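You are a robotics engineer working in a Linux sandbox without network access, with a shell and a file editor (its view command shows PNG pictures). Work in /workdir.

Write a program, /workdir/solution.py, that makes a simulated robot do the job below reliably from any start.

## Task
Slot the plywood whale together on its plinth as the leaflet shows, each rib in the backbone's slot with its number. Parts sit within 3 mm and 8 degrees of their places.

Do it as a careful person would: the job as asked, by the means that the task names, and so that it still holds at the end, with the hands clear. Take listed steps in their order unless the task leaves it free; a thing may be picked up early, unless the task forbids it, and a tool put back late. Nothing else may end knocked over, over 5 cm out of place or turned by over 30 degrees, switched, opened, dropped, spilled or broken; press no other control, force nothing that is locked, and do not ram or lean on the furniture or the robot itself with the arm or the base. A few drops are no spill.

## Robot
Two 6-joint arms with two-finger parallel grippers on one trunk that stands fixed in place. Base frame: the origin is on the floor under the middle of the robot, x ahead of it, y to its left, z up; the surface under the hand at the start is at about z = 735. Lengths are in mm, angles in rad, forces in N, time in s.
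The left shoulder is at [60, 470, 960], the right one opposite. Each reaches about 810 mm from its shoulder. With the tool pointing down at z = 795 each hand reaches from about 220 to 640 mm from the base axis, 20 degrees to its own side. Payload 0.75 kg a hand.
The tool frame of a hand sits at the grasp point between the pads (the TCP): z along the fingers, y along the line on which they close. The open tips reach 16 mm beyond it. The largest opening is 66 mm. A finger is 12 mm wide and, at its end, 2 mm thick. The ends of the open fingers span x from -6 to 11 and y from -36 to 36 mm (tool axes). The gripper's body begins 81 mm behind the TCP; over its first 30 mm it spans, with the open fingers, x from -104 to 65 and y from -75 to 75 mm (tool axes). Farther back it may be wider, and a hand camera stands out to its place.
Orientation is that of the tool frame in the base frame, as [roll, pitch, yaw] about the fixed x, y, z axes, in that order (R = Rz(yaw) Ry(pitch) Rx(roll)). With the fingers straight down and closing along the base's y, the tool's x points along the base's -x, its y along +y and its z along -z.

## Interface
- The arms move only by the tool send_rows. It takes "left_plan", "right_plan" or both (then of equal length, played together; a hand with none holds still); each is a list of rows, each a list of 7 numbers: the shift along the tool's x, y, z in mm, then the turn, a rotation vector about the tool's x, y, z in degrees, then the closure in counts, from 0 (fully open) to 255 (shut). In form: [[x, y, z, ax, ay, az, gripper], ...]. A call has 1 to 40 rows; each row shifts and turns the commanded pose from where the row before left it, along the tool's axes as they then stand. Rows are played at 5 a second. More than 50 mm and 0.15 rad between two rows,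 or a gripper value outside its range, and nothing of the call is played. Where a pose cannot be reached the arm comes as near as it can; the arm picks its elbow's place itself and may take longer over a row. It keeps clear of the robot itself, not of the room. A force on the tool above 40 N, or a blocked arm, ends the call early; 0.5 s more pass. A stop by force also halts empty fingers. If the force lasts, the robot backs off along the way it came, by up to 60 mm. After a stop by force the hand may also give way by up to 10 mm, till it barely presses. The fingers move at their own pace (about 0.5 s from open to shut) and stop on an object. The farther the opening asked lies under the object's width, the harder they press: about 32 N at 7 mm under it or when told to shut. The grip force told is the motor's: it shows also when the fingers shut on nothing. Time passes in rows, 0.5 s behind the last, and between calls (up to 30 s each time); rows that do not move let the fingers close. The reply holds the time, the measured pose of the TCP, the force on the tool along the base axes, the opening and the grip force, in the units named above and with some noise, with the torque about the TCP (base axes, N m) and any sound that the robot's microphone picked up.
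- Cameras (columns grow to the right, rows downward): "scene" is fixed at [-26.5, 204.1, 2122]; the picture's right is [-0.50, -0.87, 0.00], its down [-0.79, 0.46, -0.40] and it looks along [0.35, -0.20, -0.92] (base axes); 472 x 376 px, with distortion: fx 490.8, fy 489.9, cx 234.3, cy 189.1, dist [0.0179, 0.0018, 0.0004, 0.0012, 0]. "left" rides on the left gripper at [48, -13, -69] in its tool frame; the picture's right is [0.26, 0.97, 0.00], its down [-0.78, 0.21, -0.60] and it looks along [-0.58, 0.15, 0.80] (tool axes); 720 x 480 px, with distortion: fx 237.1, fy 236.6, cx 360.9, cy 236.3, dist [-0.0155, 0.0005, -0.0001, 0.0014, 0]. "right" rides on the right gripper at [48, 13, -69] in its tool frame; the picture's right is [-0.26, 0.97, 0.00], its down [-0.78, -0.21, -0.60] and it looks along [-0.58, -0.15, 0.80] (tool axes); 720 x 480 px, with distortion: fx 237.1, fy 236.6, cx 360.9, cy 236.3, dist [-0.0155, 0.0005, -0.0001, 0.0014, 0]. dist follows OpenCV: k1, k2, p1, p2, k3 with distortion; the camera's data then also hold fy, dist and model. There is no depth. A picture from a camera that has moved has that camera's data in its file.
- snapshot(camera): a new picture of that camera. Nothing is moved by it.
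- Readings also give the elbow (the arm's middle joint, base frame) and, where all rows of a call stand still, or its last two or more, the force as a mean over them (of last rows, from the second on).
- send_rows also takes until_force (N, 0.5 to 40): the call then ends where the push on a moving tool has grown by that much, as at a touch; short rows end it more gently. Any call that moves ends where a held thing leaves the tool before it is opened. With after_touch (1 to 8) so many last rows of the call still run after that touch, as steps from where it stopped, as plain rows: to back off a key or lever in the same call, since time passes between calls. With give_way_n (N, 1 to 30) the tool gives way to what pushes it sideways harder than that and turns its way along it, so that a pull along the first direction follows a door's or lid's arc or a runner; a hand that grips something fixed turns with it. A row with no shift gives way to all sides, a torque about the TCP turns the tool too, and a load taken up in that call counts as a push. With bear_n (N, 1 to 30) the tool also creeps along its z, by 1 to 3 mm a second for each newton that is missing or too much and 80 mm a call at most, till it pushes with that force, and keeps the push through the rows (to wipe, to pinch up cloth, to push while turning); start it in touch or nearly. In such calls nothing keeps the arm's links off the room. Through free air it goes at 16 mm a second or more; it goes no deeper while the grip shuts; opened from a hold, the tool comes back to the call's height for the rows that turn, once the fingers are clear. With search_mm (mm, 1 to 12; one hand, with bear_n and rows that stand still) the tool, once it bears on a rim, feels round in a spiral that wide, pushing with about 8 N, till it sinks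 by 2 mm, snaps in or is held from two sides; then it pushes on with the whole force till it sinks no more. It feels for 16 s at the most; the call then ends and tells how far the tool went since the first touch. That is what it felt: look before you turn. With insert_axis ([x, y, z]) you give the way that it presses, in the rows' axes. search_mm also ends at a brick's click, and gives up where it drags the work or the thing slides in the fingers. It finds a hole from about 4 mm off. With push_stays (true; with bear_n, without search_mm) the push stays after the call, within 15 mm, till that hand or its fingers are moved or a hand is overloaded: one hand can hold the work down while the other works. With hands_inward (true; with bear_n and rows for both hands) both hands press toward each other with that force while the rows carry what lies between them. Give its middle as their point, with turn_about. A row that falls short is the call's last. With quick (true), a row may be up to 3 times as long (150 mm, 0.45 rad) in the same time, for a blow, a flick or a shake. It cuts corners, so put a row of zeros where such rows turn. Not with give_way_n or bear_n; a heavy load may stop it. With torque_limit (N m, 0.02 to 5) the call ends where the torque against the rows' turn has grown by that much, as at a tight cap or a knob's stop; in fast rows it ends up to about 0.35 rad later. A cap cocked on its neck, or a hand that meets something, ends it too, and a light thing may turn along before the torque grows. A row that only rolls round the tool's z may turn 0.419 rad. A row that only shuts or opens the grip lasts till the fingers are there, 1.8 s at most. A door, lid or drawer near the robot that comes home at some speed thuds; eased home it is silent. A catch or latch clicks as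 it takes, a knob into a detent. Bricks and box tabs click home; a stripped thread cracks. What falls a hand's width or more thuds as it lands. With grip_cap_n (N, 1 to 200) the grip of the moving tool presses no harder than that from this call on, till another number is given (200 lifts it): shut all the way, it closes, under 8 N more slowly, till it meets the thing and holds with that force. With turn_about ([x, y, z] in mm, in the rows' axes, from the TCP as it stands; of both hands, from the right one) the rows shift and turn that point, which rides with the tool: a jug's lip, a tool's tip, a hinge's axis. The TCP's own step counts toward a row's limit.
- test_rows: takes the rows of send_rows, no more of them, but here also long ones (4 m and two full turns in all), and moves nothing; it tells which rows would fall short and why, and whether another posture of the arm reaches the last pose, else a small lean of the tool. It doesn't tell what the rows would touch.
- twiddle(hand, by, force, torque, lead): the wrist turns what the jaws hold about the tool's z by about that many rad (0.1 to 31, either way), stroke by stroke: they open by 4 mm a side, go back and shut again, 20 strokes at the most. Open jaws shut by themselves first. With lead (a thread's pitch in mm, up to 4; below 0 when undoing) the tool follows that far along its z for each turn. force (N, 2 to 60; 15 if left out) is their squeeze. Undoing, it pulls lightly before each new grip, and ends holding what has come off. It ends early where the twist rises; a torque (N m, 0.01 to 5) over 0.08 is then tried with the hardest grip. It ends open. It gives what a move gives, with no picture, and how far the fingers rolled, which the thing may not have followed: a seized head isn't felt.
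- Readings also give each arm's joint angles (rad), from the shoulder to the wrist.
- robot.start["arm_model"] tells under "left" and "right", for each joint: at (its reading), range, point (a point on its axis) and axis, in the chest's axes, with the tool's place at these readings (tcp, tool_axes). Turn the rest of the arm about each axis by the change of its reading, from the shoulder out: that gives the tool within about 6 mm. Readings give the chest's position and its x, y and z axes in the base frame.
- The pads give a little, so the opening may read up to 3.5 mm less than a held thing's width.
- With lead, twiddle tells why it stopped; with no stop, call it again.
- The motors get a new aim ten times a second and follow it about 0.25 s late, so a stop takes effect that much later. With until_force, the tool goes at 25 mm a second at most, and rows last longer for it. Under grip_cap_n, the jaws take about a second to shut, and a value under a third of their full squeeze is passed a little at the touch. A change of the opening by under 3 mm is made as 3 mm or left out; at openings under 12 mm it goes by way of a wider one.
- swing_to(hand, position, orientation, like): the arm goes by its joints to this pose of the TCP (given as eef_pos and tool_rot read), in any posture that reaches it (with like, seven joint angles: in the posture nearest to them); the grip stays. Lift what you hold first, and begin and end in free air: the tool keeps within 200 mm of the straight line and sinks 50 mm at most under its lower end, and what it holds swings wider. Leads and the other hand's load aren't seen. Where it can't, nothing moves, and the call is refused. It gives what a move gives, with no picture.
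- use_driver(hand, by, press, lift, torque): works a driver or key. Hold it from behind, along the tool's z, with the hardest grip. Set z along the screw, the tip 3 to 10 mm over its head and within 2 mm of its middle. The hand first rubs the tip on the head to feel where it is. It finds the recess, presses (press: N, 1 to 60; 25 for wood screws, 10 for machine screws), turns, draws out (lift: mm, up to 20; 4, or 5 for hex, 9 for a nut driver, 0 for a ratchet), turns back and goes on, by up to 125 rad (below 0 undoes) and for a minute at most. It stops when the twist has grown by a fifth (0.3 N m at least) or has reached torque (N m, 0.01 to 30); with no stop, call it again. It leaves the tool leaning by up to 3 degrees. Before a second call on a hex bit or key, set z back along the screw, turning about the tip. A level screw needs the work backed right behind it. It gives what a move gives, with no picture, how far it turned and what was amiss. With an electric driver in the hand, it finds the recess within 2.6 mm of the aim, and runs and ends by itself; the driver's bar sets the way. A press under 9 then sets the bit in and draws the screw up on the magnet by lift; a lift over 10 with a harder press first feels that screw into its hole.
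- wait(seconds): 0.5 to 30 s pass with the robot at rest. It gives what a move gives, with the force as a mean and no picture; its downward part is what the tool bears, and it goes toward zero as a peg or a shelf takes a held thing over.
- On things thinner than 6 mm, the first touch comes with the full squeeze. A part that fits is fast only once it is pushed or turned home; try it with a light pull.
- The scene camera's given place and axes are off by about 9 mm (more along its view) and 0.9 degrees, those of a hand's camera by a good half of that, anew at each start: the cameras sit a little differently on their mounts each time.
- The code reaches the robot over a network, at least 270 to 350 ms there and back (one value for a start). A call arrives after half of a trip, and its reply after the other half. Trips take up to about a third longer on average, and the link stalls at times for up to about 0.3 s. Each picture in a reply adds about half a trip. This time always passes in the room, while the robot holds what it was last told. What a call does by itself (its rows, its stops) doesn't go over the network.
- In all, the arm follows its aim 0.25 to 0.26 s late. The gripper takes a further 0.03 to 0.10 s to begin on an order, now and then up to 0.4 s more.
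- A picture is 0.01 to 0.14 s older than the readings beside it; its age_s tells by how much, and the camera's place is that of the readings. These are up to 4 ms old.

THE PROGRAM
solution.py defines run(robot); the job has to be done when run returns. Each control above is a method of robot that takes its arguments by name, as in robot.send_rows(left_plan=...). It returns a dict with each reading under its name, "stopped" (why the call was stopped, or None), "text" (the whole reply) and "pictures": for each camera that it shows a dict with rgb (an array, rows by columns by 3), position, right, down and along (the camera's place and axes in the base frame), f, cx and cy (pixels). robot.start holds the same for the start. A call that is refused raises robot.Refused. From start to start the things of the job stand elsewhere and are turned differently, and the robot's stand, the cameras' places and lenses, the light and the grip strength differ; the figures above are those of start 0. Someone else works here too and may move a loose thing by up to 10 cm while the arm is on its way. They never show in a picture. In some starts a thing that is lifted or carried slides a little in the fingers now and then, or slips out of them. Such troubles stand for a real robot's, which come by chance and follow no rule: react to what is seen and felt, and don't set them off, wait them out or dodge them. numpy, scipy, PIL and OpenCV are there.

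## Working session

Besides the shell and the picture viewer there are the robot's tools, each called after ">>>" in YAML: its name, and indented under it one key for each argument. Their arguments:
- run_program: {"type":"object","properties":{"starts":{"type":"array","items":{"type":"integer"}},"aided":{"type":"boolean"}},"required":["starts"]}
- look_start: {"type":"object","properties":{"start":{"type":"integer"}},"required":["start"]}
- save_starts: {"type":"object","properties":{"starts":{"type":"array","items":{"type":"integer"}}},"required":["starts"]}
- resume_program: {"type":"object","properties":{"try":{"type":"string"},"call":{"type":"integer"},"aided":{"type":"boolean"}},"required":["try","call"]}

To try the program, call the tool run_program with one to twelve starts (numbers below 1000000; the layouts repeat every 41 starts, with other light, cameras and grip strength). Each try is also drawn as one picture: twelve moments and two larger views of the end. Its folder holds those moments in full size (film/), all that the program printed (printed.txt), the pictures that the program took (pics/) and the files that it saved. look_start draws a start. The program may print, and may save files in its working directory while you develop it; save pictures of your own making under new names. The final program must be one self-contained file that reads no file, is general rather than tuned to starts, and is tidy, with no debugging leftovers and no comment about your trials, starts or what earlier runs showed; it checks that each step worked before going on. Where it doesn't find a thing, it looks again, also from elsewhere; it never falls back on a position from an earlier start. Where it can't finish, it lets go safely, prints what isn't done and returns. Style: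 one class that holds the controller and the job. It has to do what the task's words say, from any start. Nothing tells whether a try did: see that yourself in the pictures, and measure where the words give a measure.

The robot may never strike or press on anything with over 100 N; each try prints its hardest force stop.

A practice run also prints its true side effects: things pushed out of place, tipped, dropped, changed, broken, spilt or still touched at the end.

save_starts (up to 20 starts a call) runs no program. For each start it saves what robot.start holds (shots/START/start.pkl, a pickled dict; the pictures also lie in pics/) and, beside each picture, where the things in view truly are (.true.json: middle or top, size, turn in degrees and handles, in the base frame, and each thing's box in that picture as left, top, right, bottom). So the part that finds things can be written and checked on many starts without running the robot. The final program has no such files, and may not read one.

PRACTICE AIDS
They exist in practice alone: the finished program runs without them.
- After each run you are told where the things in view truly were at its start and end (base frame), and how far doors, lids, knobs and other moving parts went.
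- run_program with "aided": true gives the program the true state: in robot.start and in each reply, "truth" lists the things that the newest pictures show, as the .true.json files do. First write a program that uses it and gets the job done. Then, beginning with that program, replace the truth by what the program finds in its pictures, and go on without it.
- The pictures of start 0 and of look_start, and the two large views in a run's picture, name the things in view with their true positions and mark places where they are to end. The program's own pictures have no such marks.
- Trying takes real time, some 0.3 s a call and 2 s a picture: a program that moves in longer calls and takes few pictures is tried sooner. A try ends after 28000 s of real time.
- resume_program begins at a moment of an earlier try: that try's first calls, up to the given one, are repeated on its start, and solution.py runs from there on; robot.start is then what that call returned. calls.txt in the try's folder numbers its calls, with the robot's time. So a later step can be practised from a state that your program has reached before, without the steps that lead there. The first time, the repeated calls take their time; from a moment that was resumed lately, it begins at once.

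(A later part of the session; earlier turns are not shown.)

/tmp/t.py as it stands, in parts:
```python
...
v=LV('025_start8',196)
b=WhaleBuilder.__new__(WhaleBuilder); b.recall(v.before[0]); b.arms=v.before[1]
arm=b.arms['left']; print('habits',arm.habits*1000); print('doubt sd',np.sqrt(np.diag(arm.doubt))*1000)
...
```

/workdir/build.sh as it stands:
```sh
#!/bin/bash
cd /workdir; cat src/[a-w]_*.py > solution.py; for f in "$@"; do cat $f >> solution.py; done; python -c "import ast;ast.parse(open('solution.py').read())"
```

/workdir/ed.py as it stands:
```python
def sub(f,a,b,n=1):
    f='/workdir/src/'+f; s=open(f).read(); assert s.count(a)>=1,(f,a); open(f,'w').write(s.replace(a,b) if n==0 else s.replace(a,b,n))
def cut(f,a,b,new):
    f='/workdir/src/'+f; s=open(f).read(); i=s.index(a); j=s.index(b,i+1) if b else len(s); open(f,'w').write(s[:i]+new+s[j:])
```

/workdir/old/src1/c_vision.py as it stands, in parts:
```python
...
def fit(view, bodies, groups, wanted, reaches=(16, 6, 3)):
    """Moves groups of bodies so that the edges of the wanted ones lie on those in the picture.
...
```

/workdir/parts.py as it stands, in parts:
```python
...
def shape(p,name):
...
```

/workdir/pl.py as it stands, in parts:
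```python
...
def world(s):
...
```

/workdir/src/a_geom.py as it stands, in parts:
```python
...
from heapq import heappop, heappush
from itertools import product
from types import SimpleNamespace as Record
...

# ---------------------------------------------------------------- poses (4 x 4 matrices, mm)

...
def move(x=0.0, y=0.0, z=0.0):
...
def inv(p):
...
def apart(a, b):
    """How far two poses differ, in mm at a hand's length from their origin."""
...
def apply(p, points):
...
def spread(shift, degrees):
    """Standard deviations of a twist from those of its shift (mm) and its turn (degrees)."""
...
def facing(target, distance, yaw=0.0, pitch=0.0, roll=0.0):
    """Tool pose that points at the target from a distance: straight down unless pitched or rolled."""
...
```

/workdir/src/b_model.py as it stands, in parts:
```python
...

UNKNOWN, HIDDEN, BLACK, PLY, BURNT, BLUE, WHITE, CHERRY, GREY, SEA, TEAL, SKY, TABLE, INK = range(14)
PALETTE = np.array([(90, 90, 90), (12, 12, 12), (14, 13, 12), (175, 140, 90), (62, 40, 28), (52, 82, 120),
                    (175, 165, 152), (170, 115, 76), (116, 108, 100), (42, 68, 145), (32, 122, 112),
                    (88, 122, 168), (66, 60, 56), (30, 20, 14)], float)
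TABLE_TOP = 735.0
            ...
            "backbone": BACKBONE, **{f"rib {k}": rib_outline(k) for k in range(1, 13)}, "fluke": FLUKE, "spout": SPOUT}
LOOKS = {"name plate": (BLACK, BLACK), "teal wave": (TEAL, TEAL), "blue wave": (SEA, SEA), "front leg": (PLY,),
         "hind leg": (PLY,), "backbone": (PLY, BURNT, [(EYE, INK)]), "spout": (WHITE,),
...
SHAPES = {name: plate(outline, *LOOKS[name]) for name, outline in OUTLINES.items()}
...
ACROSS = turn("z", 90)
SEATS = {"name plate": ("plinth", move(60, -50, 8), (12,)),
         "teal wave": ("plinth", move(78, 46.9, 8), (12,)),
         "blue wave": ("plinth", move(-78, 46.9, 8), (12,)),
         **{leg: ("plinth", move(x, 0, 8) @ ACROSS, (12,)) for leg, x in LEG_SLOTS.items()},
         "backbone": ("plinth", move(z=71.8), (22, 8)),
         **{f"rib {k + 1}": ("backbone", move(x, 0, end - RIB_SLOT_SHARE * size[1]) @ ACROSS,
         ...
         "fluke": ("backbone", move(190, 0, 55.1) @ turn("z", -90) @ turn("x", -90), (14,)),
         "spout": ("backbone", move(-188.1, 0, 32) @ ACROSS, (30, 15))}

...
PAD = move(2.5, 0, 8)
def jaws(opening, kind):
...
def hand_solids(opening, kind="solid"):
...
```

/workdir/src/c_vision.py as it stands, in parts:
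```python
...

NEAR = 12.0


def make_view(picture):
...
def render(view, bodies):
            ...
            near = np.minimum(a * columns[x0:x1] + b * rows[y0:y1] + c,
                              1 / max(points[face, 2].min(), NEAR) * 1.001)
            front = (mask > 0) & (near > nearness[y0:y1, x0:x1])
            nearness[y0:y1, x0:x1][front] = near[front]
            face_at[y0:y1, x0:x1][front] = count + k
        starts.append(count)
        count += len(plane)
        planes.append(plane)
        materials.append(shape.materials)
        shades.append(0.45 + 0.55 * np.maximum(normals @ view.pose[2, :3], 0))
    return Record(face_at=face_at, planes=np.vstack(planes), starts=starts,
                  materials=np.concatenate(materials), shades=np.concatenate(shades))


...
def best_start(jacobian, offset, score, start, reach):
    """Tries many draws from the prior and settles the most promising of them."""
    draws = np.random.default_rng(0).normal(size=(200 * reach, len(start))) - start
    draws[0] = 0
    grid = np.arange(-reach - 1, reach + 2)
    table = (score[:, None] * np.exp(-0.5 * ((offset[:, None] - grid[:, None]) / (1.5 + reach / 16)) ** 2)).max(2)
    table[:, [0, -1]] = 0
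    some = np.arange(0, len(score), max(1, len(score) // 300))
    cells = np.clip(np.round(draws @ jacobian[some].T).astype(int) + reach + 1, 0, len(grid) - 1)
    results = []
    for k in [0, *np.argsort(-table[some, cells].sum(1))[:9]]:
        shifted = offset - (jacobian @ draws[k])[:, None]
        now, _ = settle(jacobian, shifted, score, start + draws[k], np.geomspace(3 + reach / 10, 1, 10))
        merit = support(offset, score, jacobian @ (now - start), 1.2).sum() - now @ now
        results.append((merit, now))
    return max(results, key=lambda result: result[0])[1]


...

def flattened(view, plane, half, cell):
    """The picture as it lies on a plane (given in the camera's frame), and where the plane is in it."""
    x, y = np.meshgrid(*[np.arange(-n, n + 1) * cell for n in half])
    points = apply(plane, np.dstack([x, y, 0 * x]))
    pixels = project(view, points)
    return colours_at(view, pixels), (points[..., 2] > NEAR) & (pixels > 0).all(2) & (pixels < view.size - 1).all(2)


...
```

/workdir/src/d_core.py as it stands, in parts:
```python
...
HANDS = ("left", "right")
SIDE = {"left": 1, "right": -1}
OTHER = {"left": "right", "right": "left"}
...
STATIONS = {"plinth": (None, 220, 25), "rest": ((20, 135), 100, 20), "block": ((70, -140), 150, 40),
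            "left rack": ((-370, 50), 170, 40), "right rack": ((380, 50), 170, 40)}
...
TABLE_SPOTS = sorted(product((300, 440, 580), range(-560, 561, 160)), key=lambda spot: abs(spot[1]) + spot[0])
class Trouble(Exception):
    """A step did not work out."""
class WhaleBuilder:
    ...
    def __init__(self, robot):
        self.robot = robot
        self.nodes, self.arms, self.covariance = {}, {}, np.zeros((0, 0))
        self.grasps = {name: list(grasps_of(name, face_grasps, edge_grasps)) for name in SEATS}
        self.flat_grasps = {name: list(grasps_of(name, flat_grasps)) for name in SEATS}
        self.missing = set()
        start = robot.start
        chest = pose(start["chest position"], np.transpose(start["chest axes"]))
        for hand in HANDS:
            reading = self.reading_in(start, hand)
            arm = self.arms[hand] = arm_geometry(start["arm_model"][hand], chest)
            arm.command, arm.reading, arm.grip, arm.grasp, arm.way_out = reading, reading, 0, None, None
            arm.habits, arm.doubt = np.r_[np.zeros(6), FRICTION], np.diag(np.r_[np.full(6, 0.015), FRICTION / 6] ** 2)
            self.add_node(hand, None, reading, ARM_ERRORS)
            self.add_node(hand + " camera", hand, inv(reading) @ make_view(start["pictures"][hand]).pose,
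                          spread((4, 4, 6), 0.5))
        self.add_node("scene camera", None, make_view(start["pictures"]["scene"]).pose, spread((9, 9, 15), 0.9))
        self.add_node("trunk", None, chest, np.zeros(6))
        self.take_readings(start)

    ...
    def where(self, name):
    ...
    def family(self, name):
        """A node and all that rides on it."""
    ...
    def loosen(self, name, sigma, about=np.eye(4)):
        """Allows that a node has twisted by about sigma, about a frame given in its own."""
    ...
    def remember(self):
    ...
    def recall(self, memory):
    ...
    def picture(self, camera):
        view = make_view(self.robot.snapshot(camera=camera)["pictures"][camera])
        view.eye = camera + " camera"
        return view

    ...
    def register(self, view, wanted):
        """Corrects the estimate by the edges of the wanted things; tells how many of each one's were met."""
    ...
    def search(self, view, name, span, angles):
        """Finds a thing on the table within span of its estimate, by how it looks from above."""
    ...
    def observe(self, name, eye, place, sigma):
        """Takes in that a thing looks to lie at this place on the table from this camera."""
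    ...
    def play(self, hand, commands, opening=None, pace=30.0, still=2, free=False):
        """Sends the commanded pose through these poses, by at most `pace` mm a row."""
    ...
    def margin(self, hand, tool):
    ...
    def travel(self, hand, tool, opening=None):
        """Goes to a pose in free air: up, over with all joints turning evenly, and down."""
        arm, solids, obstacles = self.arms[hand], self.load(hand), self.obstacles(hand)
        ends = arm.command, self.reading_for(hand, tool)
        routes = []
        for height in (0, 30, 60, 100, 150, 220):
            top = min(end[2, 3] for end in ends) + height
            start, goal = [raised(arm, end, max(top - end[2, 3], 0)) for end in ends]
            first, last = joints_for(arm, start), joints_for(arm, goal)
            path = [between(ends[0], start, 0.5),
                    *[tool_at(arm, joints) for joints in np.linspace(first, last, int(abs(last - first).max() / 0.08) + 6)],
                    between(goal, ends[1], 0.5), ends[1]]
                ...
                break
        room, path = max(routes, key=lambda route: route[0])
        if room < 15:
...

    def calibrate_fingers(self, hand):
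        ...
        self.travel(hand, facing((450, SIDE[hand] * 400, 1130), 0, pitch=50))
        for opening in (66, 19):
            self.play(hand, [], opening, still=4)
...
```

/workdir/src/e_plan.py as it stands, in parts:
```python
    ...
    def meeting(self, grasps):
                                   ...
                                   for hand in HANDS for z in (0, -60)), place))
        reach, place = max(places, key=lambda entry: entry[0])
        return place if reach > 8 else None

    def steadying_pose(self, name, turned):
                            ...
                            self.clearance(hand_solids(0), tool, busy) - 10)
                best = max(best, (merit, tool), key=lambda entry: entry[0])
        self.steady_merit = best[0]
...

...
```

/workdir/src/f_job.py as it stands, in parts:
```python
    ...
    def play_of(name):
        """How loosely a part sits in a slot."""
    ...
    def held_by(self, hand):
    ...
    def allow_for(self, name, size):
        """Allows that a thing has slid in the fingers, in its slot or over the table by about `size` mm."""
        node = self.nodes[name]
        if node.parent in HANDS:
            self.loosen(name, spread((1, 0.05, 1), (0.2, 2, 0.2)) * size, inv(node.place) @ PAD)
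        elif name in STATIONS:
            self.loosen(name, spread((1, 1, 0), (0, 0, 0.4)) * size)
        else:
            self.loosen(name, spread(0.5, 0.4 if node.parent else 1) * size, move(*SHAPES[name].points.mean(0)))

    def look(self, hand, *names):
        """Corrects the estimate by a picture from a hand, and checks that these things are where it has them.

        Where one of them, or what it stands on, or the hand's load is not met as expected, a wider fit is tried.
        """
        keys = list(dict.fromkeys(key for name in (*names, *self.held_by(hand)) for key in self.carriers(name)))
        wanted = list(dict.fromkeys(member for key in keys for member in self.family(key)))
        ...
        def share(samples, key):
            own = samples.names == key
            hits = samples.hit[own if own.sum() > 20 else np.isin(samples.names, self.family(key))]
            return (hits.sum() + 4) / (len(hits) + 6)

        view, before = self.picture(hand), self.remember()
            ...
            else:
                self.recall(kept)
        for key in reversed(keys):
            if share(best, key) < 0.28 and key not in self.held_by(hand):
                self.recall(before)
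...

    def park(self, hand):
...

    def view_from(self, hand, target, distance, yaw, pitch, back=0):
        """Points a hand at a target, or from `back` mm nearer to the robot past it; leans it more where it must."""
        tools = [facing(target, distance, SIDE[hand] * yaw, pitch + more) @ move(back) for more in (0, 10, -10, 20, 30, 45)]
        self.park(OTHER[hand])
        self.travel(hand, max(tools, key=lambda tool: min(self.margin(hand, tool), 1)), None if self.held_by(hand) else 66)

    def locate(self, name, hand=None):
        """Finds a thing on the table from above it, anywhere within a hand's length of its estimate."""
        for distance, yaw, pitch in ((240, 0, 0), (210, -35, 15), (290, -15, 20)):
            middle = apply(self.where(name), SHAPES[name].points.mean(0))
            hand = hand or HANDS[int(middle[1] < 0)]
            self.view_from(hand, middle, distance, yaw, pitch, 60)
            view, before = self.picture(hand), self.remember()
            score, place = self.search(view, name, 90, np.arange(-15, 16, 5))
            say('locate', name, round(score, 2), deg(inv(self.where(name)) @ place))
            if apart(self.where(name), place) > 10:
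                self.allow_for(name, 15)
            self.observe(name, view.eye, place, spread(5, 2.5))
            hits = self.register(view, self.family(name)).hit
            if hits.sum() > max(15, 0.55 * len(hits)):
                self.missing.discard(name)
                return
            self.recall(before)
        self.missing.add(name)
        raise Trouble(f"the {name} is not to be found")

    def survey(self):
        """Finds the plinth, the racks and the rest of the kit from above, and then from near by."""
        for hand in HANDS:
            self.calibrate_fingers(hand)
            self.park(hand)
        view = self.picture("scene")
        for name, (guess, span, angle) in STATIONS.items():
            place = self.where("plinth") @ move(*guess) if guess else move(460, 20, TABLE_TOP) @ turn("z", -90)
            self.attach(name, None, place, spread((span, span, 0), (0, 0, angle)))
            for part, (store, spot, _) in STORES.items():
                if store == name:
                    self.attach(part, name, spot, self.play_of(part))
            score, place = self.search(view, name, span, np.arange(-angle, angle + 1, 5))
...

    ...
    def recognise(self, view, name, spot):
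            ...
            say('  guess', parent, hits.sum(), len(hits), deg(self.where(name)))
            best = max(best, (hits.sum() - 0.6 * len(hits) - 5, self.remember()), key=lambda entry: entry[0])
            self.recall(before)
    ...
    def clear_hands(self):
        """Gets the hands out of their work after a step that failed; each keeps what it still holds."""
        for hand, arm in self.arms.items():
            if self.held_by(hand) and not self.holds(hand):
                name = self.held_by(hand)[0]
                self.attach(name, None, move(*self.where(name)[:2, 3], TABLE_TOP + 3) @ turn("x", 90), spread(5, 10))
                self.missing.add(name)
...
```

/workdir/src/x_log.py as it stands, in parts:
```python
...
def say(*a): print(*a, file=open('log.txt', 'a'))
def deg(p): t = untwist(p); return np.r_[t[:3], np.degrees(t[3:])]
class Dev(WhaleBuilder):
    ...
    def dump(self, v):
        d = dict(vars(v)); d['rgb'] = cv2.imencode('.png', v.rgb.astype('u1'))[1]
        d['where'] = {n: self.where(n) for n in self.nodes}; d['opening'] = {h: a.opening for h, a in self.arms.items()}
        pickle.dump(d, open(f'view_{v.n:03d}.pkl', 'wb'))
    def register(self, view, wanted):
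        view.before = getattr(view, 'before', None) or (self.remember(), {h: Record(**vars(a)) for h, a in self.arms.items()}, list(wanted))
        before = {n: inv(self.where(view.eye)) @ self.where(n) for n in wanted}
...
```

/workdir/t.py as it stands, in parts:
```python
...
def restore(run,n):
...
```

```bash
cd /workdir && export OMP_NUM_THREADS=1 && python - <<'E'
from ed import *
sub('a_geom.py',"from itertools import product","from itertools import permutations, product")
sub('d_core.py',"spread((4, 4, 6), 0.5))","spread((4, 4, 10), 0.5))")
sub('d_core.py','''        view.eye = camera + " camera"
''','''        view.eye, view.opening = camera + " camera", {hand: arm.opening for hand, arm in self.arms.items()}
''')
sub('d_core.py','''        for hand, arm in self.arms.items():
            own = view.eye in self.family(hand)
            solids = jaws(arm.opening, "shown" if hand in wanted else "mask") if own else hand_solids(arm.opening, "mask")
''','''        for hand, opening in view.opening.items():
            own = view.eye in self.family(hand)
            solids = jaws(opening, "shown" if hand in wanted else "mask") if own else hand_solids(opening, "mask")
''')
cut('d_core.py','        for opening in (66, 19):',None,'''        views, fits = [], []
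        for opening in (19, 40, 66):
            self.play(hand, [], opening, still=5)
            views.append(self.picture(hand))
        before = self.remember()
        for order in permutations(views):
            fits.append((np.mean([share_met(self.register(view, [hand]).hit) for view in order]), self.remember()))
            self.recall(before)
        share, memory = best_of(fits)
        say('fingers', hand, np.round([fit[0] for fit in fits], 2))
        if share < 0.75:
            raise Trouble(f"the {hand} camera does not show its fingers as it should")
        self.recall(memory)
''')
sub('a_geom.py','''# ---------------------------------------------------------------- poses''','''def best_of(entries):
    """The entry whose first item is the greatest."""
    return max(entries, key=lambda entry: entry[0])


# ---------------------------------------------------------------- poses''')
sub('c_vision.py','return max(results, key=lambda result: result[0])[1]','return best_of(results)[1]')
sub('c_vision.py','''def flattened(''','''def share_met(hits):
    """What share of the edge samples was met; a few alone tell little either way."""
    return (hits.sum() + 4) / (len(hits) + 6)


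def flattened(''')
sub('d_core.py','room, path = max(routes, key=lambda route: route[0])','room, path = best_of(routes)')
sub('e_plan.py','reach, place = max(places, key=lambda entry: entry[0])','reach, place = best_of(places)')
sub('e_plan.py','best = max(best, (merit, tool), key=lambda entry: entry[0])','best = best_of([best, (merit, tool)])')
sub('f_job.py','best = max(best, (hits.sum() - 0.6 * len(hits) - 5, self.remember()), key=lambda entry: entry[0])','best = best_of([best, (hits.sum() - 0.6 * len(hits) - 5, self.remember())])')
cut('f_job.py','''        if node.parent in HANDS:
            self.loosen(name, spread((1, 0.05''','    def look(','''        if node.parent in HANDS:
            wobble = min(size, 1) if self.arms[node.parent].grasp.width < 7 else size
            self.loosen(name, spread((size, 0.05 * wobble, size), (0.2 * wobble, 2 * size, 0.2 * wobble)), inv(node.place) @ PAD)
        elif name in STATIONS:
            self.loosen(name, spread((1, 1, 0), (0, 0, 0.4)) * size)
        elif node.parent is None:
            self.loosen(name, spread(0.5, 1) * size, move(*SHAPES[name].points.mean(0)))
        else:
            self.loosen(name, self.play_of(name) * size / 3)
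            if node.parent == SEATS[name][0]:
                self.loosen(name, spread((0, 0, 0.5), (0, 0.4, 0)) * size)

''')
sub('f_job.py','''            hits = samples.hit[own if own.sum() > 20 else np.isin(samples.names, self.family(key))]
            return (hits.sum() + 4) / (len(hits) + 6)
''','''            return share_met(samples.hit[own if own.sum() > 20 else np.isin(samples.names, self.family(key))])
''')
sub('f_job.py','''        for key in reversed(keys):
''','''        say('   shares', *[f'{key.replace(" ", "")}:{share(best, key):.2f}/{(best.names == key).sum()}' for key in keys if share(best, key) < 0.7])
        for key in reversed(keys):
''')
cut('f_job.py','    def view_from(','    def survey(self)','''    def view_from(self, hand, target, distance, yaw, pitch, back=0):
        """Points a hand at a target, or from `back` mm nearer past it; turns and leans it otherwise where it must."""
        changes = sorted(product((0, -20, -40, -60), (0, 10, -10, 20, 30, 45), (0, 50, 100)), key=np.linalg.norm)
        tools = (facing(target, distance, SIDE[hand] * (yaw + inward), pitch + lean) @ move(back + nearer)
                 for inward, lean, nearer in changes)
        tool = next((tool for tool in tools if self.margin(hand, tool) > 3), None)
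        if tool is None:
            raise Trouble(f"the {hand} hand cannot look that far")
        self.park(OTHER[hand])
        self.travel(hand, tool, None if self.held_by(hand) else 66)

    def locate(self, name, hand=None):
        """Finds a thing on the table from above it, anywhere within a hand's length of its estimate.

        The backbone on its rest looks much the same one slot farther on, so that is tried as well.
        """
        for distance, yaw, pitch in ((240, 0, 0), (180, -35, 15), (290, -15, 20)):
            middle = apply(self.where(name), SHAPES[name].points.mean(0))
            hand = hand or HANDS[int(middle[1] < 0)]
            self.view_from(hand, middle, distance, yaw, pitch, 60)
            view, before, fits = self.picture(hand), self.remember(), []
            places = self.where(name), self.search(view, name, 90, np.arange(-15, 16, 5))[1]
            for place, along in product(places, (0, -24, 24) if name == "rest" else (0,)):
                if apart(self.where(name), place @ move(along)) > 10:
                    self.allow_for(name, 15)
                self.observe(name, view.eye, place @ move(along), spread(6, 2.5))
                fits.append((share_met(self.register(view, self.family(name)).hit), self.remember()))
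                self.recall(before)
            share, memory = best_of(fits)
            say('locate', name, np.round([fit[0] for fit in fits], 2), deg(inv(places[0]) @ places[1]))
            if share > 0.75:
                self.recall(memory)
                self.missing.discard(name)
                return
        self.missing.add(name)
        raise Trouble(f"the {name} is not to be found")

''')
sub('b_model.py','move(-188.1, 0, 32) @ ACROSS, (30, 15))','move(-188.1, 0, 33.6) @ ACROSS, (28.4, 13.4))')
sub('x_log.py',"d['opening'] = {h: a.opening for h, a in self.arms.items()}","pass")
sub('x_log.py',"view.before = getattr(view, 'before', None) or","self.n_reg = 0; view.before = getattr(view, 'before', None) or")
E
cat > t4.py <<'E'
"""name plate views: share and estimate under the current code"""
from t import *
import re
tot=[]
for run in sys.argv[1:]:
    out=[]
    for n in range(19,34):
        try: v,b=restore(run,n)
        except Exception: continue
        if not hasattr(v,'before') or 'name plate' not in v.before[2]: continue
        b.recall(v.before[0]); b.arms=v.before[1]; p=b.nodes['name plate']
        if p.parent=='plinth': continue
        p0=p.place; s=b.register(v,v.before[2]); m=s.names=='name plate'; d=deg(inv(p0)@b.nodes['name plate'].place)
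        out.append(f"{n}{'h' if p.parent in HANDS else 'r'}:{s.hit[m].sum()}/{m.sum()}"); tot.append((p.parent in HANDS,s.hit[m].sum(),m.sum(),share_met(s.hit[m])))
    print(run,' '.join(out))
t=np.array(tot)
for k in (0,1): u=t[t[:,0]==k]; print('held' if k else 'rack',u[:,1].mean().round(),u[:,2].mean().round(),np.percentile(u[:,3],[0,10,50]))
E
python t4.py 029_start{0,8,3} 027_start{2,4,7,12}
```

```text
029_start0 19r:51/60 20r:92/98 21r:110/117 22r:119/127 23h:59/84 24h:46/92 25h:44/90 26h:41/94 27h:34/67 28h:39/65
029_start8 19r:57/57 20r:102/109 21r:122/125 22r:126/130 23h:58/90 24h:50/94 25h:50/94 26h:58/93 27h:54/66 28h:52/68
029_start3 19r:60/63 20r:102/106 21r:115/122 22r:113/121 23h:63/90 24h:52/93 25h:62/96 26h:62/67 27h:66/74 28h:61/71
027_start2 19h:49/91 20h:44/79 21h:41/83 22h:40/83 23h:47/66 24h:46/64
027_start4 19h:84/97 20h:83/97 21h:48/99 22h:36/99 23h:38/51 24h:34/55
027_start7 19h:27/36 20h:22/37 21h:20/37 22h:15/36 23h:7/10 24h:8/14
027_start12 19h:91/106 20h:80/109 21h:79/114 22h:52/89 23h:42/85
rack 97.0 103.0 [0.83 0.92 0.93]
held 48.0 76.0 [0.38 0.5  0.62]
```

```bash
cd /workdir && export OMP_NUM_THREADS=1 && python - <<'E'
from ed import *
sub('b_model.py','TABLE, INK = range(14)','TABLE, INK, GLOSS = range(15)')
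sub('b_model.py','(30, 20, 14)], float)','(30, 20, 14), (40, 38, 36)], float)')
sub('b_model.py','"name plate": (BLACK, BLACK)','"name plate": (GLOSS, GLOSS)')
sub('c_vision.py','''        materials.append(shape.materials)
''','''        mirrors = (shape.materials == GLOSS) & (-offsets < GRAZING * np.linalg.norm(points.mean(0)))
        materials.append(np.where(mirrors, HIDDEN, shape.materials))
''')
sub('c_vision.py','NEAR = 12.0\n','NEAR = 12.0\nGRAZING = 0.3\n')
E
for g in 0.0 0.2 0.35; do sed -i "s/^GRAZING = .*/GRAZING = $g/" src/c_vision.py; echo G $g; python t4.py 029_start{0,8,3} 027_start{2,4,7,12} | tail -n 6; done
```

```text
G 0.0
027_start2 19h:82/91 20h:42/76 21h:41/83 22h:40/83 23h:52/65 24h:52/65
027_start4 19h:87/103 20h:86/97 21h:70/98 22h:38/99 23h:40/55 24h:30/55
027_start7 19h:32/36 20h:29/37 21h:25/37 22h:23/37 23h:8/10 24h:9/14
027_start12 19h:98/104 20h:91/110 21h:77/113 22h:62/89 23h:39/84
rack 97.0 102.0 [0.88 0.92 0.94]
held 54.0 76.0 [0.4  0.51 0.69]
G 0.2
027_start2 19h:40/46 20h:35/39 21h:36/41 22h:36/41 23h:45/45 24h:44/44
027_start4 19h:27/35 20h:26/34 21h:26/34 22h:25/34 23h:29/36 24h:24/34
027_start7 19h:14/17 20h:12/17 21h:13/17 22h:13/17 23h:7/9 24h:6/10
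027_start12 19h:63/66 20h:58/67 21h:60/67 22h:62/67 23h:39/70
rack 76.0 77.0 [0.82 0.96 0.98]
held 38.0 43.0 [0.57 0.7  0.88]
G 0.35
Still running in the background as job /tmp/bash_jobs.1000/a90875627ee3 (pid 8870).
```

```bash
sleep 120; cat /tmp/bash_jobs.1000/a90875627ee3/stdout | tail -n 7
```

```text
G 0.35
027_start2 19h:40/46 20h:35/39 21h:36/41 22h:36/41 23h:45/45 24h:44/44
027_start4 19h:23/34 20h:26/34 21h:26/34 22h:25/34 23h:28/36 24h:24/34
027_start7 19h:9/12 20h:8/12 21h:9/12 22h:10/12 23h:7/9 24h:6/10
027_start12 19h:63/66 20h:58/67 21h:60/67 22h:62/67 23h:39/70
rack 76.0 77.0 [0.82 0.96 0.98]
held 37.0 42.0 [0.57 0.7  0.88]
```

```bash
cd /workdir && export OMP_NUM_THREADS=1 && sed -i "s/^GRAZING = .*/GRAZING = 0.25/" src/c_vision.py && python - <<'E'
from ed import *
sub('x_log.py',"self.n_reg = 0; ","")
E
./build.sh src/x_log.py && cat > t4.py <<'E'
from pl import *
# are all view poses reachable?
for s in range(20):
    b=world(s); b.park=lambda h:None; got=[]; b.travel=lambda h,t,o=None: got.append(b.margin(h,t)); out=[]
    def go(tag,*a):
        try: b.view_from(*a)
        except Trouble: out.append(tag)
    for hand in HANDS:
        for d,y,p in ((240,0,0),(180,-35,15),(290,-15,20)):
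            for name in STATIONS:
                m=apply(b.where(name),SHAPES[name].points.mean(0))
                if name=='plinth' or hand==HANDS[int(m[1]<0)]: go(f'{hand} {name} {d}',hand,m,d,y,p,60)
        for d,y,p in ((170,-30,20),(130,-60,15),(130,-90,30),(130,0,30)): go(f'{hand} near {y}',hand,apply(b.where('plinth'),(-SIDE[hand]*70,0,20)),d,y,p)
        for x,y in ((60,-20),(170,-50)): go(f'{hand} insp {x}',hand,apply(b.where('plinth'),(-SIDE[hand]*x,0,90)),130,y,30)
    if s==0:
        for spot in TABLE_SPOTS+[(700,300),(740,-300),(760,500),(220,0)]: go(f'spot {spot}',HANDS[int(spot[1]<0)],(*spot,795),150,0,10,30)
    print(s,out,end='; ')
E
timeout 500 python t4.py
```

```text
0 []; 1 []; 2 []; 3 []; 4 []; 5 []; 6 []; 7 []; 8 []; 9 []; 10 []; 11 []; 12 []; 13 []; 14 []; 15 []; 16 []; 17 []; 18 []; 19 []; 
```

>>> run_program:
  starts: [7,12,3,17,5,9,10,11]
  aided: true

```text
start 7: the program ran to its end; ended at 3393 s after 1913 calls; force stops 0; side effects: none; picture: runs/030_start7/film.png
truly, at the start (base frame, mm): slotted plinth middle [520.0, 147.0, 745.0], turned -88.0 degrees; plywood leg middle [742.0, 491.0, 782.0], turned -86.0 degrees; plywood leg middle [713.0, -288.0, 782.0], turned -97.0 degrees; blue wave middle [473.0, 471.0, 757.0], turned -86.0 degrees; teal wave middle [499.0, -263.0, 757.0], turned -97.0 degrees; black name plate middle [445.0, -256.0, 756.0], turned -97.0 degrees; beige rib middle [530.0, 429.0, 772.0], turned -86.0 degrees; blue rib middle [584.0, 433.0, 776.0], turned -86.0 degrees; white flipper rib middle [635.0, 483.0, 779.0], turned -86.0 degrees; beige rib middle [692.0, 441.0, 780.0], turned -86.0 degrees; blue rib middle [685.0, 532.0, 779.0], turned -86.0 degrees; white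 rib middle [578.0, 525.0, 778.0], turned -86.0 degrees; beige rib middle [654.0, -327.0, 775.0], turned -97.0 degrees; blue rib middle [665.0, -236.0, 772.0], turned -97.0 degrees; white rib middle [611.0, -229.0, 769.0], turned -97.0 degrees; beige rib middle [547.0, -315.0, 766.0], turned -97.0 degrees
truly, at the end (base frame, mm): slotted plinth middle [487.0, 151.0, 745.0], turned -90.0 degrees; plywood leg middle [487.0, 239.0, 786.0], turned -180.0 degrees; plywood leg middle [487.0, 119.0, 786.0], turned 0.0 degrees; blue wave middle [534.0, 229.0, 761.0], turned -90.0 degrees; teal wave middle [534.0, 73.0, 761.0], turned -90.0 degrees; black name plate middle [437.0, 91.0, 760.0], turned -90.0 degrees; beige rib middle [487.0, 299.0, 826.0], turned 0.0 degrees; blue rib middle [487.0, 275.0, 827.0], turned 0.0 degrees; white flipper rib middle [486.0, 251.0, 827.0], turned 0.0 degrees; beige rib middle [487.0, 227.0, 827.0], turned 0.0 degrees; blue rib middle [486.0, 203.0, 827.0], turned 0.0 degrees; white rib middle [487.0, 179.0, 827.0], turned -180.0 degrees; beige rib middle [487.0, 155.0, 827.0], turned 0.0 degrees; blue rib middle [486.0, 131.0, 826.0], turned 0.0 degrees; white rib middle [487.0, 107.0, 826.0], turned 0.0 degrees; beige rib middle [487.0, 83.0, 827.0], turned 0.0 degrees
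The whale is built.

start 12: the program ran to its end; ended at 3760 s after 2020 calls; force stops 0; side effects: whale spout on the floor; picture: runs/030_start12/film.png
truly, at the start (base frame, mm): slotted plinth middle [517.0, 62.0, 745.0], turned -94.0 degrees; plywood leg middle [760.0, 480.0, 782.0], turned -91.0 degrees; plywood leg middle [712.0, -285.0, 782.0], turned -84.0 degrees; blue wave middle [490.0, 483.0, 757.0], turned -91.0 degrees; teal wave middle [497.0, -308.0, 757.0], turned -84.0 degrees; black name plate middle [443.0, -313.0, 756.0], turned -84.0 degrees; beige rib middle [543.0, 436.0, 772.0], turned -91.0 degrees; blue rib middle [597.0, 436.0, 776.0], turned -91.0 degrees; white flipper rib middle [652.0, 481.0, 779.0], turned -91.0 degrees; beige rib middle [705.0, 434.0, 780.0], turned -91.0 degrees; blue rib middle [706.0, 526.0, 779.0], turned -91.0 degrees; white rib middle [598.0, 528.0, 778.0], turned -91.0 degrees; beige rib middle [663.0, -336.0, 775.0], turned -84.0 degrees; blue rib middle [653.0, -245.0, 772.0], turned -84.0 degrees; white rib middle [599.0, -250.0, 769.0], turned -84.0 degrees; beige rib middle [556.0, -348.0, 766.0], turned -84.0 degrees
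truly, at the end (base frame, mm): slotted plinth middle [500.0, 56.0, 745.0], turned -96.0 degrees; plywood leg middle [509.0, 143.0, 786.0], turned 174.0 degrees; plywood leg middle [497.0, 24.0, 786.0], turned -6.0 degrees; blue wave middle [555.0, 129.0, 761.0], turned -96.0 degrees; teal wave middle [539.0, -26.0, 761.0], turned -96.0 degrees; black name plate middle [444.0, 1.0, 760.0], turned -96.0 degrees; beige rib middle [515.0, 203.0, 826.0], turned -6.0 degrees; blue rib middle [513.0, 179.0, 827.0], turned 174.0 degrees; white flipper rib middle [510.0, 155.0, 827.0], turned 175.0 degrees; beige rib middle [508.0, 131.0, 827.0], turned 174.0 degrees; blue rib middle [506.0, 108.0, 827.0], turned 175.0 degrees; white rib middle [503.0, 84.0, 827.0], turned 174.0 degrees; beige rib middle [501.0, 59.0, 827.0], turned 174.0 degrees; blue rib middle [499.0, 35.0, 826.0], turned -5.0 degrees; white rib middle [496.0, 12.0, 826.0], turned -6.0 degrees; beige rib middle [494.0, -12.0, 827.0], turned 175.0 degrees
Trying again: the backbone is not where it was
Trying again: the spout is not to be found
Trying again: the spout is not to be found
Trying again: the spout is not to be found
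Trying again: the spout is not to be found
Trying again: the spout is not to be found
Not in place: spout.

start 3: the program ran to its end; ended at 2797 s after 1635 calls; force stops 0; side effects: none; picture: runs/030_start3/film.png
truly, at the start (base frame, mm): slotted plinth middle [485.0, -2.0, 745.0], turned -99.0 degrees; plywood leg middle [662.0, 321.0, 782.0], turned -90.0 degrees; plywood leg middle [697.0, -462.0, 782.0], turned -117.0 degrees; blue wave middle [392.0, 319.0, 757.0], turned -90.0 degrees; teal wave middle [505.0, -364.0, 757.0], turned -117.0 degrees; black name plate middle [457.0, -339.0, 756.0], turned -117.0 degrees; beige rib middle [447.0, 274.0, 772.0], turned -90.0 degrees; blue rib middle [501.0, 274.0, 776.0], turned -90.0 degrees; white flipper rib middle [554.0, 321.0, 779.0], turned -90.0 degrees; beige rib middle [609.0, 275.0, 780.0], turned -90.0 degrees; blue rib middle [608.0, 367.0, 779.0], turned -90.0 degrees; white rib middle [500.0, 366.0, 778.0], turned -90.0 degrees; beige rib middle [628.0, -479.0, 775.0], turned -117.0 degrees; blue rib middle [670.0, -397.0, 772.0], turned -117.0 degrees; white rib middle [622.0, -372.0, 769.0], turned -117.0 degrees; beige rib middle [532.0, -429.0, 766.0], turned -117.0 degrees
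truly, at the end (base frame, mm): slotted plinth middle [454.0, -7.0, 745.0], turned -102.0 degrees; plywood leg middle [472.0, 79.0, 786.0], turned 168.0 degrees; plywood leg middle [447.0, -38.0, 786.0], turned -12.0 degrees; blue wave middle [516.0, 59.0, 761.0], turned 78.0 degrees; teal wave middle [483.0, -93.0, 761.0], turned -102.0 degrees; black name plate middle [393.0, -56.0, 760.0], turned -102.0 degrees; beige rib middle [486.0, 138.0, 826.0], turned -12.0 degrees; blue rib middle [480.0, 114.0, 827.0], turned -12.0 degrees; white flipper rib middle [475.0, 91.0, 827.0], turned -12.0 degrees; beige rib middle [470.0, 67.0, 827.0], turned -13.0 degrees; blue rib middle [465.0, 44.0, 827.0], turned -13.0 degrees; white rib middle [460.0, 21.0, 827.0], turned -13.0 degrees; beige rib middle [455.0, -3.0, 827.0], turned 168.0 degrees; blue rib middle [450.0, -26.0, 826.0], turned 168.0 degrees; white rib middle [444.0, -50.0, 826.0], turned -12.0 degrees; beige rib middle [439.0, -73.0, 827.0], turned -12.0 degrees
The whale is built.

start 17: the program ran to its end; ended at 3586 s after 1934 calls; force stops 0; side effects: none; picture: runs/030_start17/film.png
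truly, at the start (base frame, mm): slotted plinth middle [532.0, 113.0, 745.0], turned -94.0 degrees; plywood leg middle [681.0, 458.0, 782.0], turned -86.0 degrees; plywood leg middle [728.0, -259.0, 782.0], turned -79.0 degrees; blue wave middle [412.0, 440.0, 757.0], turned -86.0 degrees; teal wave middle [516.0, -301.0, 757.0], turned -79.0 degrees; black name plate middle [463.0, -311.0, 756.0], turned -79.0 degrees; beige rib middle [469.0, 398.0, 772.0], turned -86.0 degrees; blue rib middle [522.0, 401.0, 776.0], turned -86.0 degrees; white flipper rib middle [573.0, 451.0, 779.0], turned -86.0 degrees; beige rib middle [630.0, 408.0, 780.0], turned -86.0 degrees; blue rib middle [624.0, 500.0, 779.0], turned -86.0 degrees; white rib middle [516.0, 493.0, 778.0], turned -86.0 degrees; beige rib middle [684.0, -314.0, 775.0], turned -79.0 degrees; blue rib middle [666.0, -224.0, 772.0], turned -79.0 degrees; white rib middle [613.0, -235.0, 769.0], turned -79.0 degrees; beige rib middle [578.0, -335.0, 766.0], turned -79.0 degrees
truly, at the end (base frame, mm): slotted plinth middle [504.0, 119.0, 745.0], turned -96.0 degrees; plywood leg middle [512.0, 207.0, 786.0], turned 174.0 degrees; plywood leg middle [501.0, 87.0, 786.0], turned -6.0 degrees; blue wave middle [558.0, 192.0, 761.0], turned 84.0 degrees; teal wave middle [543.0, 37.0, 761.0], turned -96.0 degrees; black name plate middle [448.0, 64.0, 760.0], turned -95.0 degrees; beige rib middle [519.0, 266.0, 826.0], turned -6.0 degrees; blue rib middle [516.0, 242.0, 827.0], turned -5.0 degrees; white flipper rib middle [514.0, 219.0, 827.0], turned -5.0 degrees; beige rib middle [512.0, 194.0, 827.0], turned -6.0 degrees; blue rib middle [509.0, 171.0, 827.0], turned -4.0 degrees; white rib middle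 [507.0, 147.0, 827.0], turned -6.0 degrees; beige rib middle [504.0, 123.0, 827.0], turned -5.0 degrees; blue rib middle [502.0, 99.0, 826.0], turned 174.0 degrees; white rib middle [500.0, 75.0, 826.0], turned -6.0 degrees; beige rib middle [498.0, 51.0, 827.0], turned -6.0 degrees
The whale is built.

start 5: the program ran to its end; ended at 2877 s after 1718 calls; force stops 0; side effects: none; picture: runs/030_start5/film.png
truly, at the start (base frame, mm): slotted plinth middle [494.0, 61.0, 745.0], turned -84.0 degrees; plywood leg middle [665.0, 424.0, 782.0], turned -80.0 degrees; plywood leg middle [709.0, -332.0, 782.0], turned -84.0 degrees; blue wave middle [399.0, 379.0, 757.0], turned -80.0 degrees; teal wave middle [494.0, -355.0, 757.0], turned -84.0 degrees; black name plate middle [440.0, -361.0, 756.0], turned -84.0 degrees; beige rib middle [460.0, 343.0, 772.0], turned -80.0 degrees; blue rib middle [513.0, 352.0, 776.0], turned -80.0 degrees; white flipper rib middle [559.0, 406.0, 779.0], turned -80.0 degrees; beige rib middle [620.0, 370.0, 780.0], turned -80.0 degrees; blue rib middle [604.0, 461.0, 779.0], turned -80.0 degrees; white rib middle [498.0, 442.0, 778.0], turned -80.0 degrees; beige rib middle [660.0, -384.0, 775.0], turned -84.0 degrees; blue rib middle [650.0, -292.0, 772.0], turned -84.0 degrees; white rib middle [597.0, -298.0, 769.0], turned -84.0 degrees; beige rib middle [553.0, -395.0, 766.0], turned -84.0 degrees
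truly, at the end (base frame, mm): slotted plinth middle [465.0, 63.0, 745.0], turned -86.0 degrees; plywood leg middle [459.0, 151.0, 786.0], turned -176.0 degrees; plywood leg middle [467.0, 31.0, 786.0], turned 4.0 degrees; blue wave middle [506.0, 145.0, 761.0], turned 94.0 degrees; teal wave middle [517.0, -11.0, 761.0], turned -86.0 degrees; black name plate middle [419.0, 0.0, 760.0], turned -86.0 degrees; beige rib middle [454.0, 210.0, 826.0], turned 5.0 degrees; blue rib middle [456.0, 186.0, 827.0], turned 4.0 degrees; white flipper rib middle [458.0, 162.0, 827.0], turned 4.0 degrees; beige rib middle [459.0, 138.0, 827.0], turned 5.0 degrees; blue rib middle [461.0, 115.0, 827.0], turned 6.0 degrees; white rib middle [463.0, 91.0, 827.0], turned 4.0 degrees; beige rib middle [465.0, 67.0, 827.0], turned 4.0 degrees; blue rib middle [467.0, 43.0, 826.0], turned 4.0 degrees; white rib middle [469.0, 19.0, 826.0], turned -176.0 degrees; beige rib middle [471.0, -5.0, 827.0], turned -176.0 degrees
The whale is built.

start 9: the program ran to its end; ended at 2767 s after 1617 calls; force stops 0; side effects: none; picture: runs/030_start9/film.png
truly, at the start (base frame, mm): slotted plinth middle [495.0, 65.0, 745.0], turned -85.0 degrees; plywood leg middle [667.0, 509.0, 782.0], turned -73.0 degrees; plywood leg middle [610.0, -321.0, 782.0], turned -96.0 degrees; blue wave middle [409.0, 431.0, 757.0], turned -73.0 degrees; teal wave middle [396.0, -298.0, 757.0], turned -96.0 degrees; black name plate middle [342.0, -292.0, 756.0], turned -96.0 degrees; beige rib middle [474.0, 402.0, 772.0], turned -73.0 degrees; blue rib middle [526.0, 418.0, 776.0], turned -73.0 degrees; white flipper rib middle [564.0, 478.0, 779.0], turned -73.0 degrees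; beige rib middle [629.0, 449.0, 780.0], turned -73.0 degrees; blue rib middle [602.0, 537.0, 779.0], turned -73.0 degrees; white rib middle [499.0, 506.0, 778.0], turned -73.0 degrees; beige rib middle [552.0, -361.0, 775.0], turned -96.0 degrees; blue rib middle [562.0, -269.0, 772.0], turned -96.0 degrees; white rib middle [508.0, -264.0, 769.0], turned -96.0 degrees; beige rib middle [444.0, -349.0, 766.0], turned -96.0 degrees
truly, at the end (base frame, mm): slotted plinth middle [464.0, 67.0, 745.0], turned -86.0 degrees; plywood leg middle [458.0, 154.0, 786.0], turned -176.0 degrees; plywood leg middle [466.0, 35.0, 786.0], turned -176.0 degrees; blue wave middle [506.0, 147.0, 761.0], turned 94.0 degrees; teal wave middle [516.0, -8.0, 761.0], turned 94.0 degrees; black name plate middle [418.0, 3.0, 760.0], turned -86.0 degrees; beige rib middle [455.0, 214.0, 826.0], turned 4.0 degrees; blue rib middle [456.0, 190.0, 827.0], turned -176.0 degrees; white flipper rib middle [458.0, 166.0, 827.0], turned 4.0 degrees; beige rib middle [460.0, 142.0, 827.0], turned 4.0 degrees; blue rib middle [461.0, 118.0, 827.0], turned 3.0 degrees; white rib middle [462.0, 95.0, 827.0], turned -176.0 degrees; beige rib middle [464.0, 70.0, 827.0], turned -176.0 degrees; blue rib middle [466.0, 47.0, 826.0], turned -176.0 degrees; white rib middle [467.0, 22.0, 826.0], turned -176.0 degrees; beige rib middle [469.0, -2.0, 827.0], turned -176.0 degrees
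The whale is built.

start 10: the program ran to its end; ended at 2798 s after 1616 calls; force stops 0; side effects: none; picture: runs/030_start10/film.png
truly, at the start (base frame, mm): slotted plinth middle [475.0, -34.0, 745.0], turned -83.0 degrees; plywood leg middle [643.0, 441.0, 782.0], turned -78.0 degrees; plywood leg middle [674.0, -347.0, 782.0], turned -93.0 degrees; blue wave middle [379.0, 383.0, 757.0], turned -78.0 degrees; teal wave middle [458.0, -336.0, 757.0], turned -93.0 degrees; black name plate middle [404.0, -334.0, 756.0], turned -93.0 degrees; beige rib middle [442.0, 349.0, 772.0], turned -78.0 degrees; blue rib middle [495.0, 361.0, 776.0], turned -78.0 degrees; white flipper rib middle [538.0, 418.0, 779.0], turned -78.0 degrees; beige rib middle [600.0, 384.0, 780.0], turned -78.0 degrees; blue rib middle [580.0, 474.0, 779.0], turned -78.0 degrees; white rib middle [475.0, 451.0, 778.0], turned -78.0 degrees; beige rib middle [618.0, -390.0, 775.0], turned -93.0 degrees; blue rib middle [622.0, -298.0, 772.0], turned -93.0 degrees; white rib middle [568.0, -296.0, 769.0], turned -93.0 degrees; beige rib middle [510.0, -385.0, 766.0], turned -93.0 degrees
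truly, at the end (base frame, mm): slotted plinth middle [475.0, -34.0, 745.0], turned -83.0 degrees; plywood leg middle [464.0, 53.0, 786.0], turned 7.0 degrees; plywood leg middle [479.0, -66.0, 786.0], turned 7.0 degrees; blue wave middle [512.0, 49.0, 761.0], turned 97.0 degrees; teal wave middle [532.0, -106.0, 761.0], turned 97.0 degrees; black name plate middle [433.0, -100.0, 760.0], turned -83.0 degrees; beige rib middle [457.0, 112.0, 826.0], turned -172.0 degrees; blue rib middle [460.0, 89.0, 827.0], turned -173.0 degrees; white flipper rib middle [463.0, 65.0, 827.0], turned 7.0 degrees; beige rib middle [465.0, 41.0, 827.0], turned 7.0 degrees; blue rib middle [469.0, 17.0, 827.0], turned 7.0 degrees; white rib middle [471.0, -7.0, 827.0], turned 7.0 degrees; beige rib middle [474.0, -31.0, 827.0], turned -173.0 degrees; blue rib middle [477.0, -55.0, 826.0], turned -173.0 degrees; white rib middle [480.0, -78.0, 826.0], turned 7.0 degrees; beige rib middle [483.0, -102.0, 827.0], turned -173.0 degrees
The whale is built.

start 11: the program ran to its end; ended at 2800 s after 1622 calls; force stops 0; side effects: none; picture: runs/030_start11/film.png
truly, at the start (base frame, mm): slotted plinth middle [482.0, 63.0, 745.0], turned -92.0 degrees; plywood leg middle [651.0, 418.0, 782.0], turned -94.0 degrees; plywood leg middle [684.0, -343.0, 782.0], turned -86.0 degrees; blue wave middle [382.0, 434.0, 757.0], turned -94.0 degrees; teal wave middle [469.0, -359.0, 757.0], turned -86.0 degrees; black name plate middle [415.0, -363.0, 756.0], turned -86.0 degrees; beige rib middle [433.0, 385.0, 772.0], turned -94.0 degrees; blue rib middle [487.0, 382.0, 776.0], turned -94.0 degrees; white flipper rib middle [543.0, 424.0, 779.0], turned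 -94.0 degrees; beige rib middle [594.0, 375.0, 780.0], turned -94.0 degrees; blue rib middle [600.0, 467.0, 779.0], turned -94.0 degrees; white rib middle [492.0, 473.0, 778.0], turned -94.0 degrees; beige rib middle [634.0, -393.0, 775.0], turned -86.0 degrees; blue rib middle [627.0, -301.0, 772.0], turned -86.0 degrees; white rib middle [573.0, -305.0, 769.0], turned -86.0 degrees; beige rib middle [526.0, -401.0, 766.0], turned -86.0 degrees
truly, at the end (base frame, mm): slotted plinth middle [452.0, 71.0, 745.0], turned -93.0 degrees; plywood leg middle [457.0, 159.0, 786.0], turned 176.0 degrees; plywood leg middle [450.0, 39.0, 786.0], turned -4.0 degrees; blue wave middle [504.0, 146.0, 761.0], turned -93.0 degrees; teal wave middle [494.0, -10.0, 761.0], turned -93.0 degrees; black name plate middle [398.0, 14.0, 760.0], turned -94.0 degrees; beige rib middle [462.0, 219.0, 826.0], turned -4.0 degrees; blue rib middle [460.0, 195.0, 827.0], turned -4.0 degrees; white flipper rib middle [458.0, 171.0, 827.0], turned 176.0 degrees; beige rib middle [457.0, 147.0, 827.0], turned 176.0 degrees; blue rib middle [455.0, 124.0, 827.0], turned 177.0 degrees; white rib middle [453.0, 100.0, 827.0], turned -4.0 degrees; beige rib middle [452.0, 76.0, 827.0], turned -4.0 degrees; blue rib middle [450.0, 52.0, 826.0], turned -4.0 degrees; white rib middle [449.0, 27.0, 826.0], turned -3.0 degrees; beige rib middle [447.0, 4.0, 827.0], turned 176.0 degrees
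The whale is built.
```

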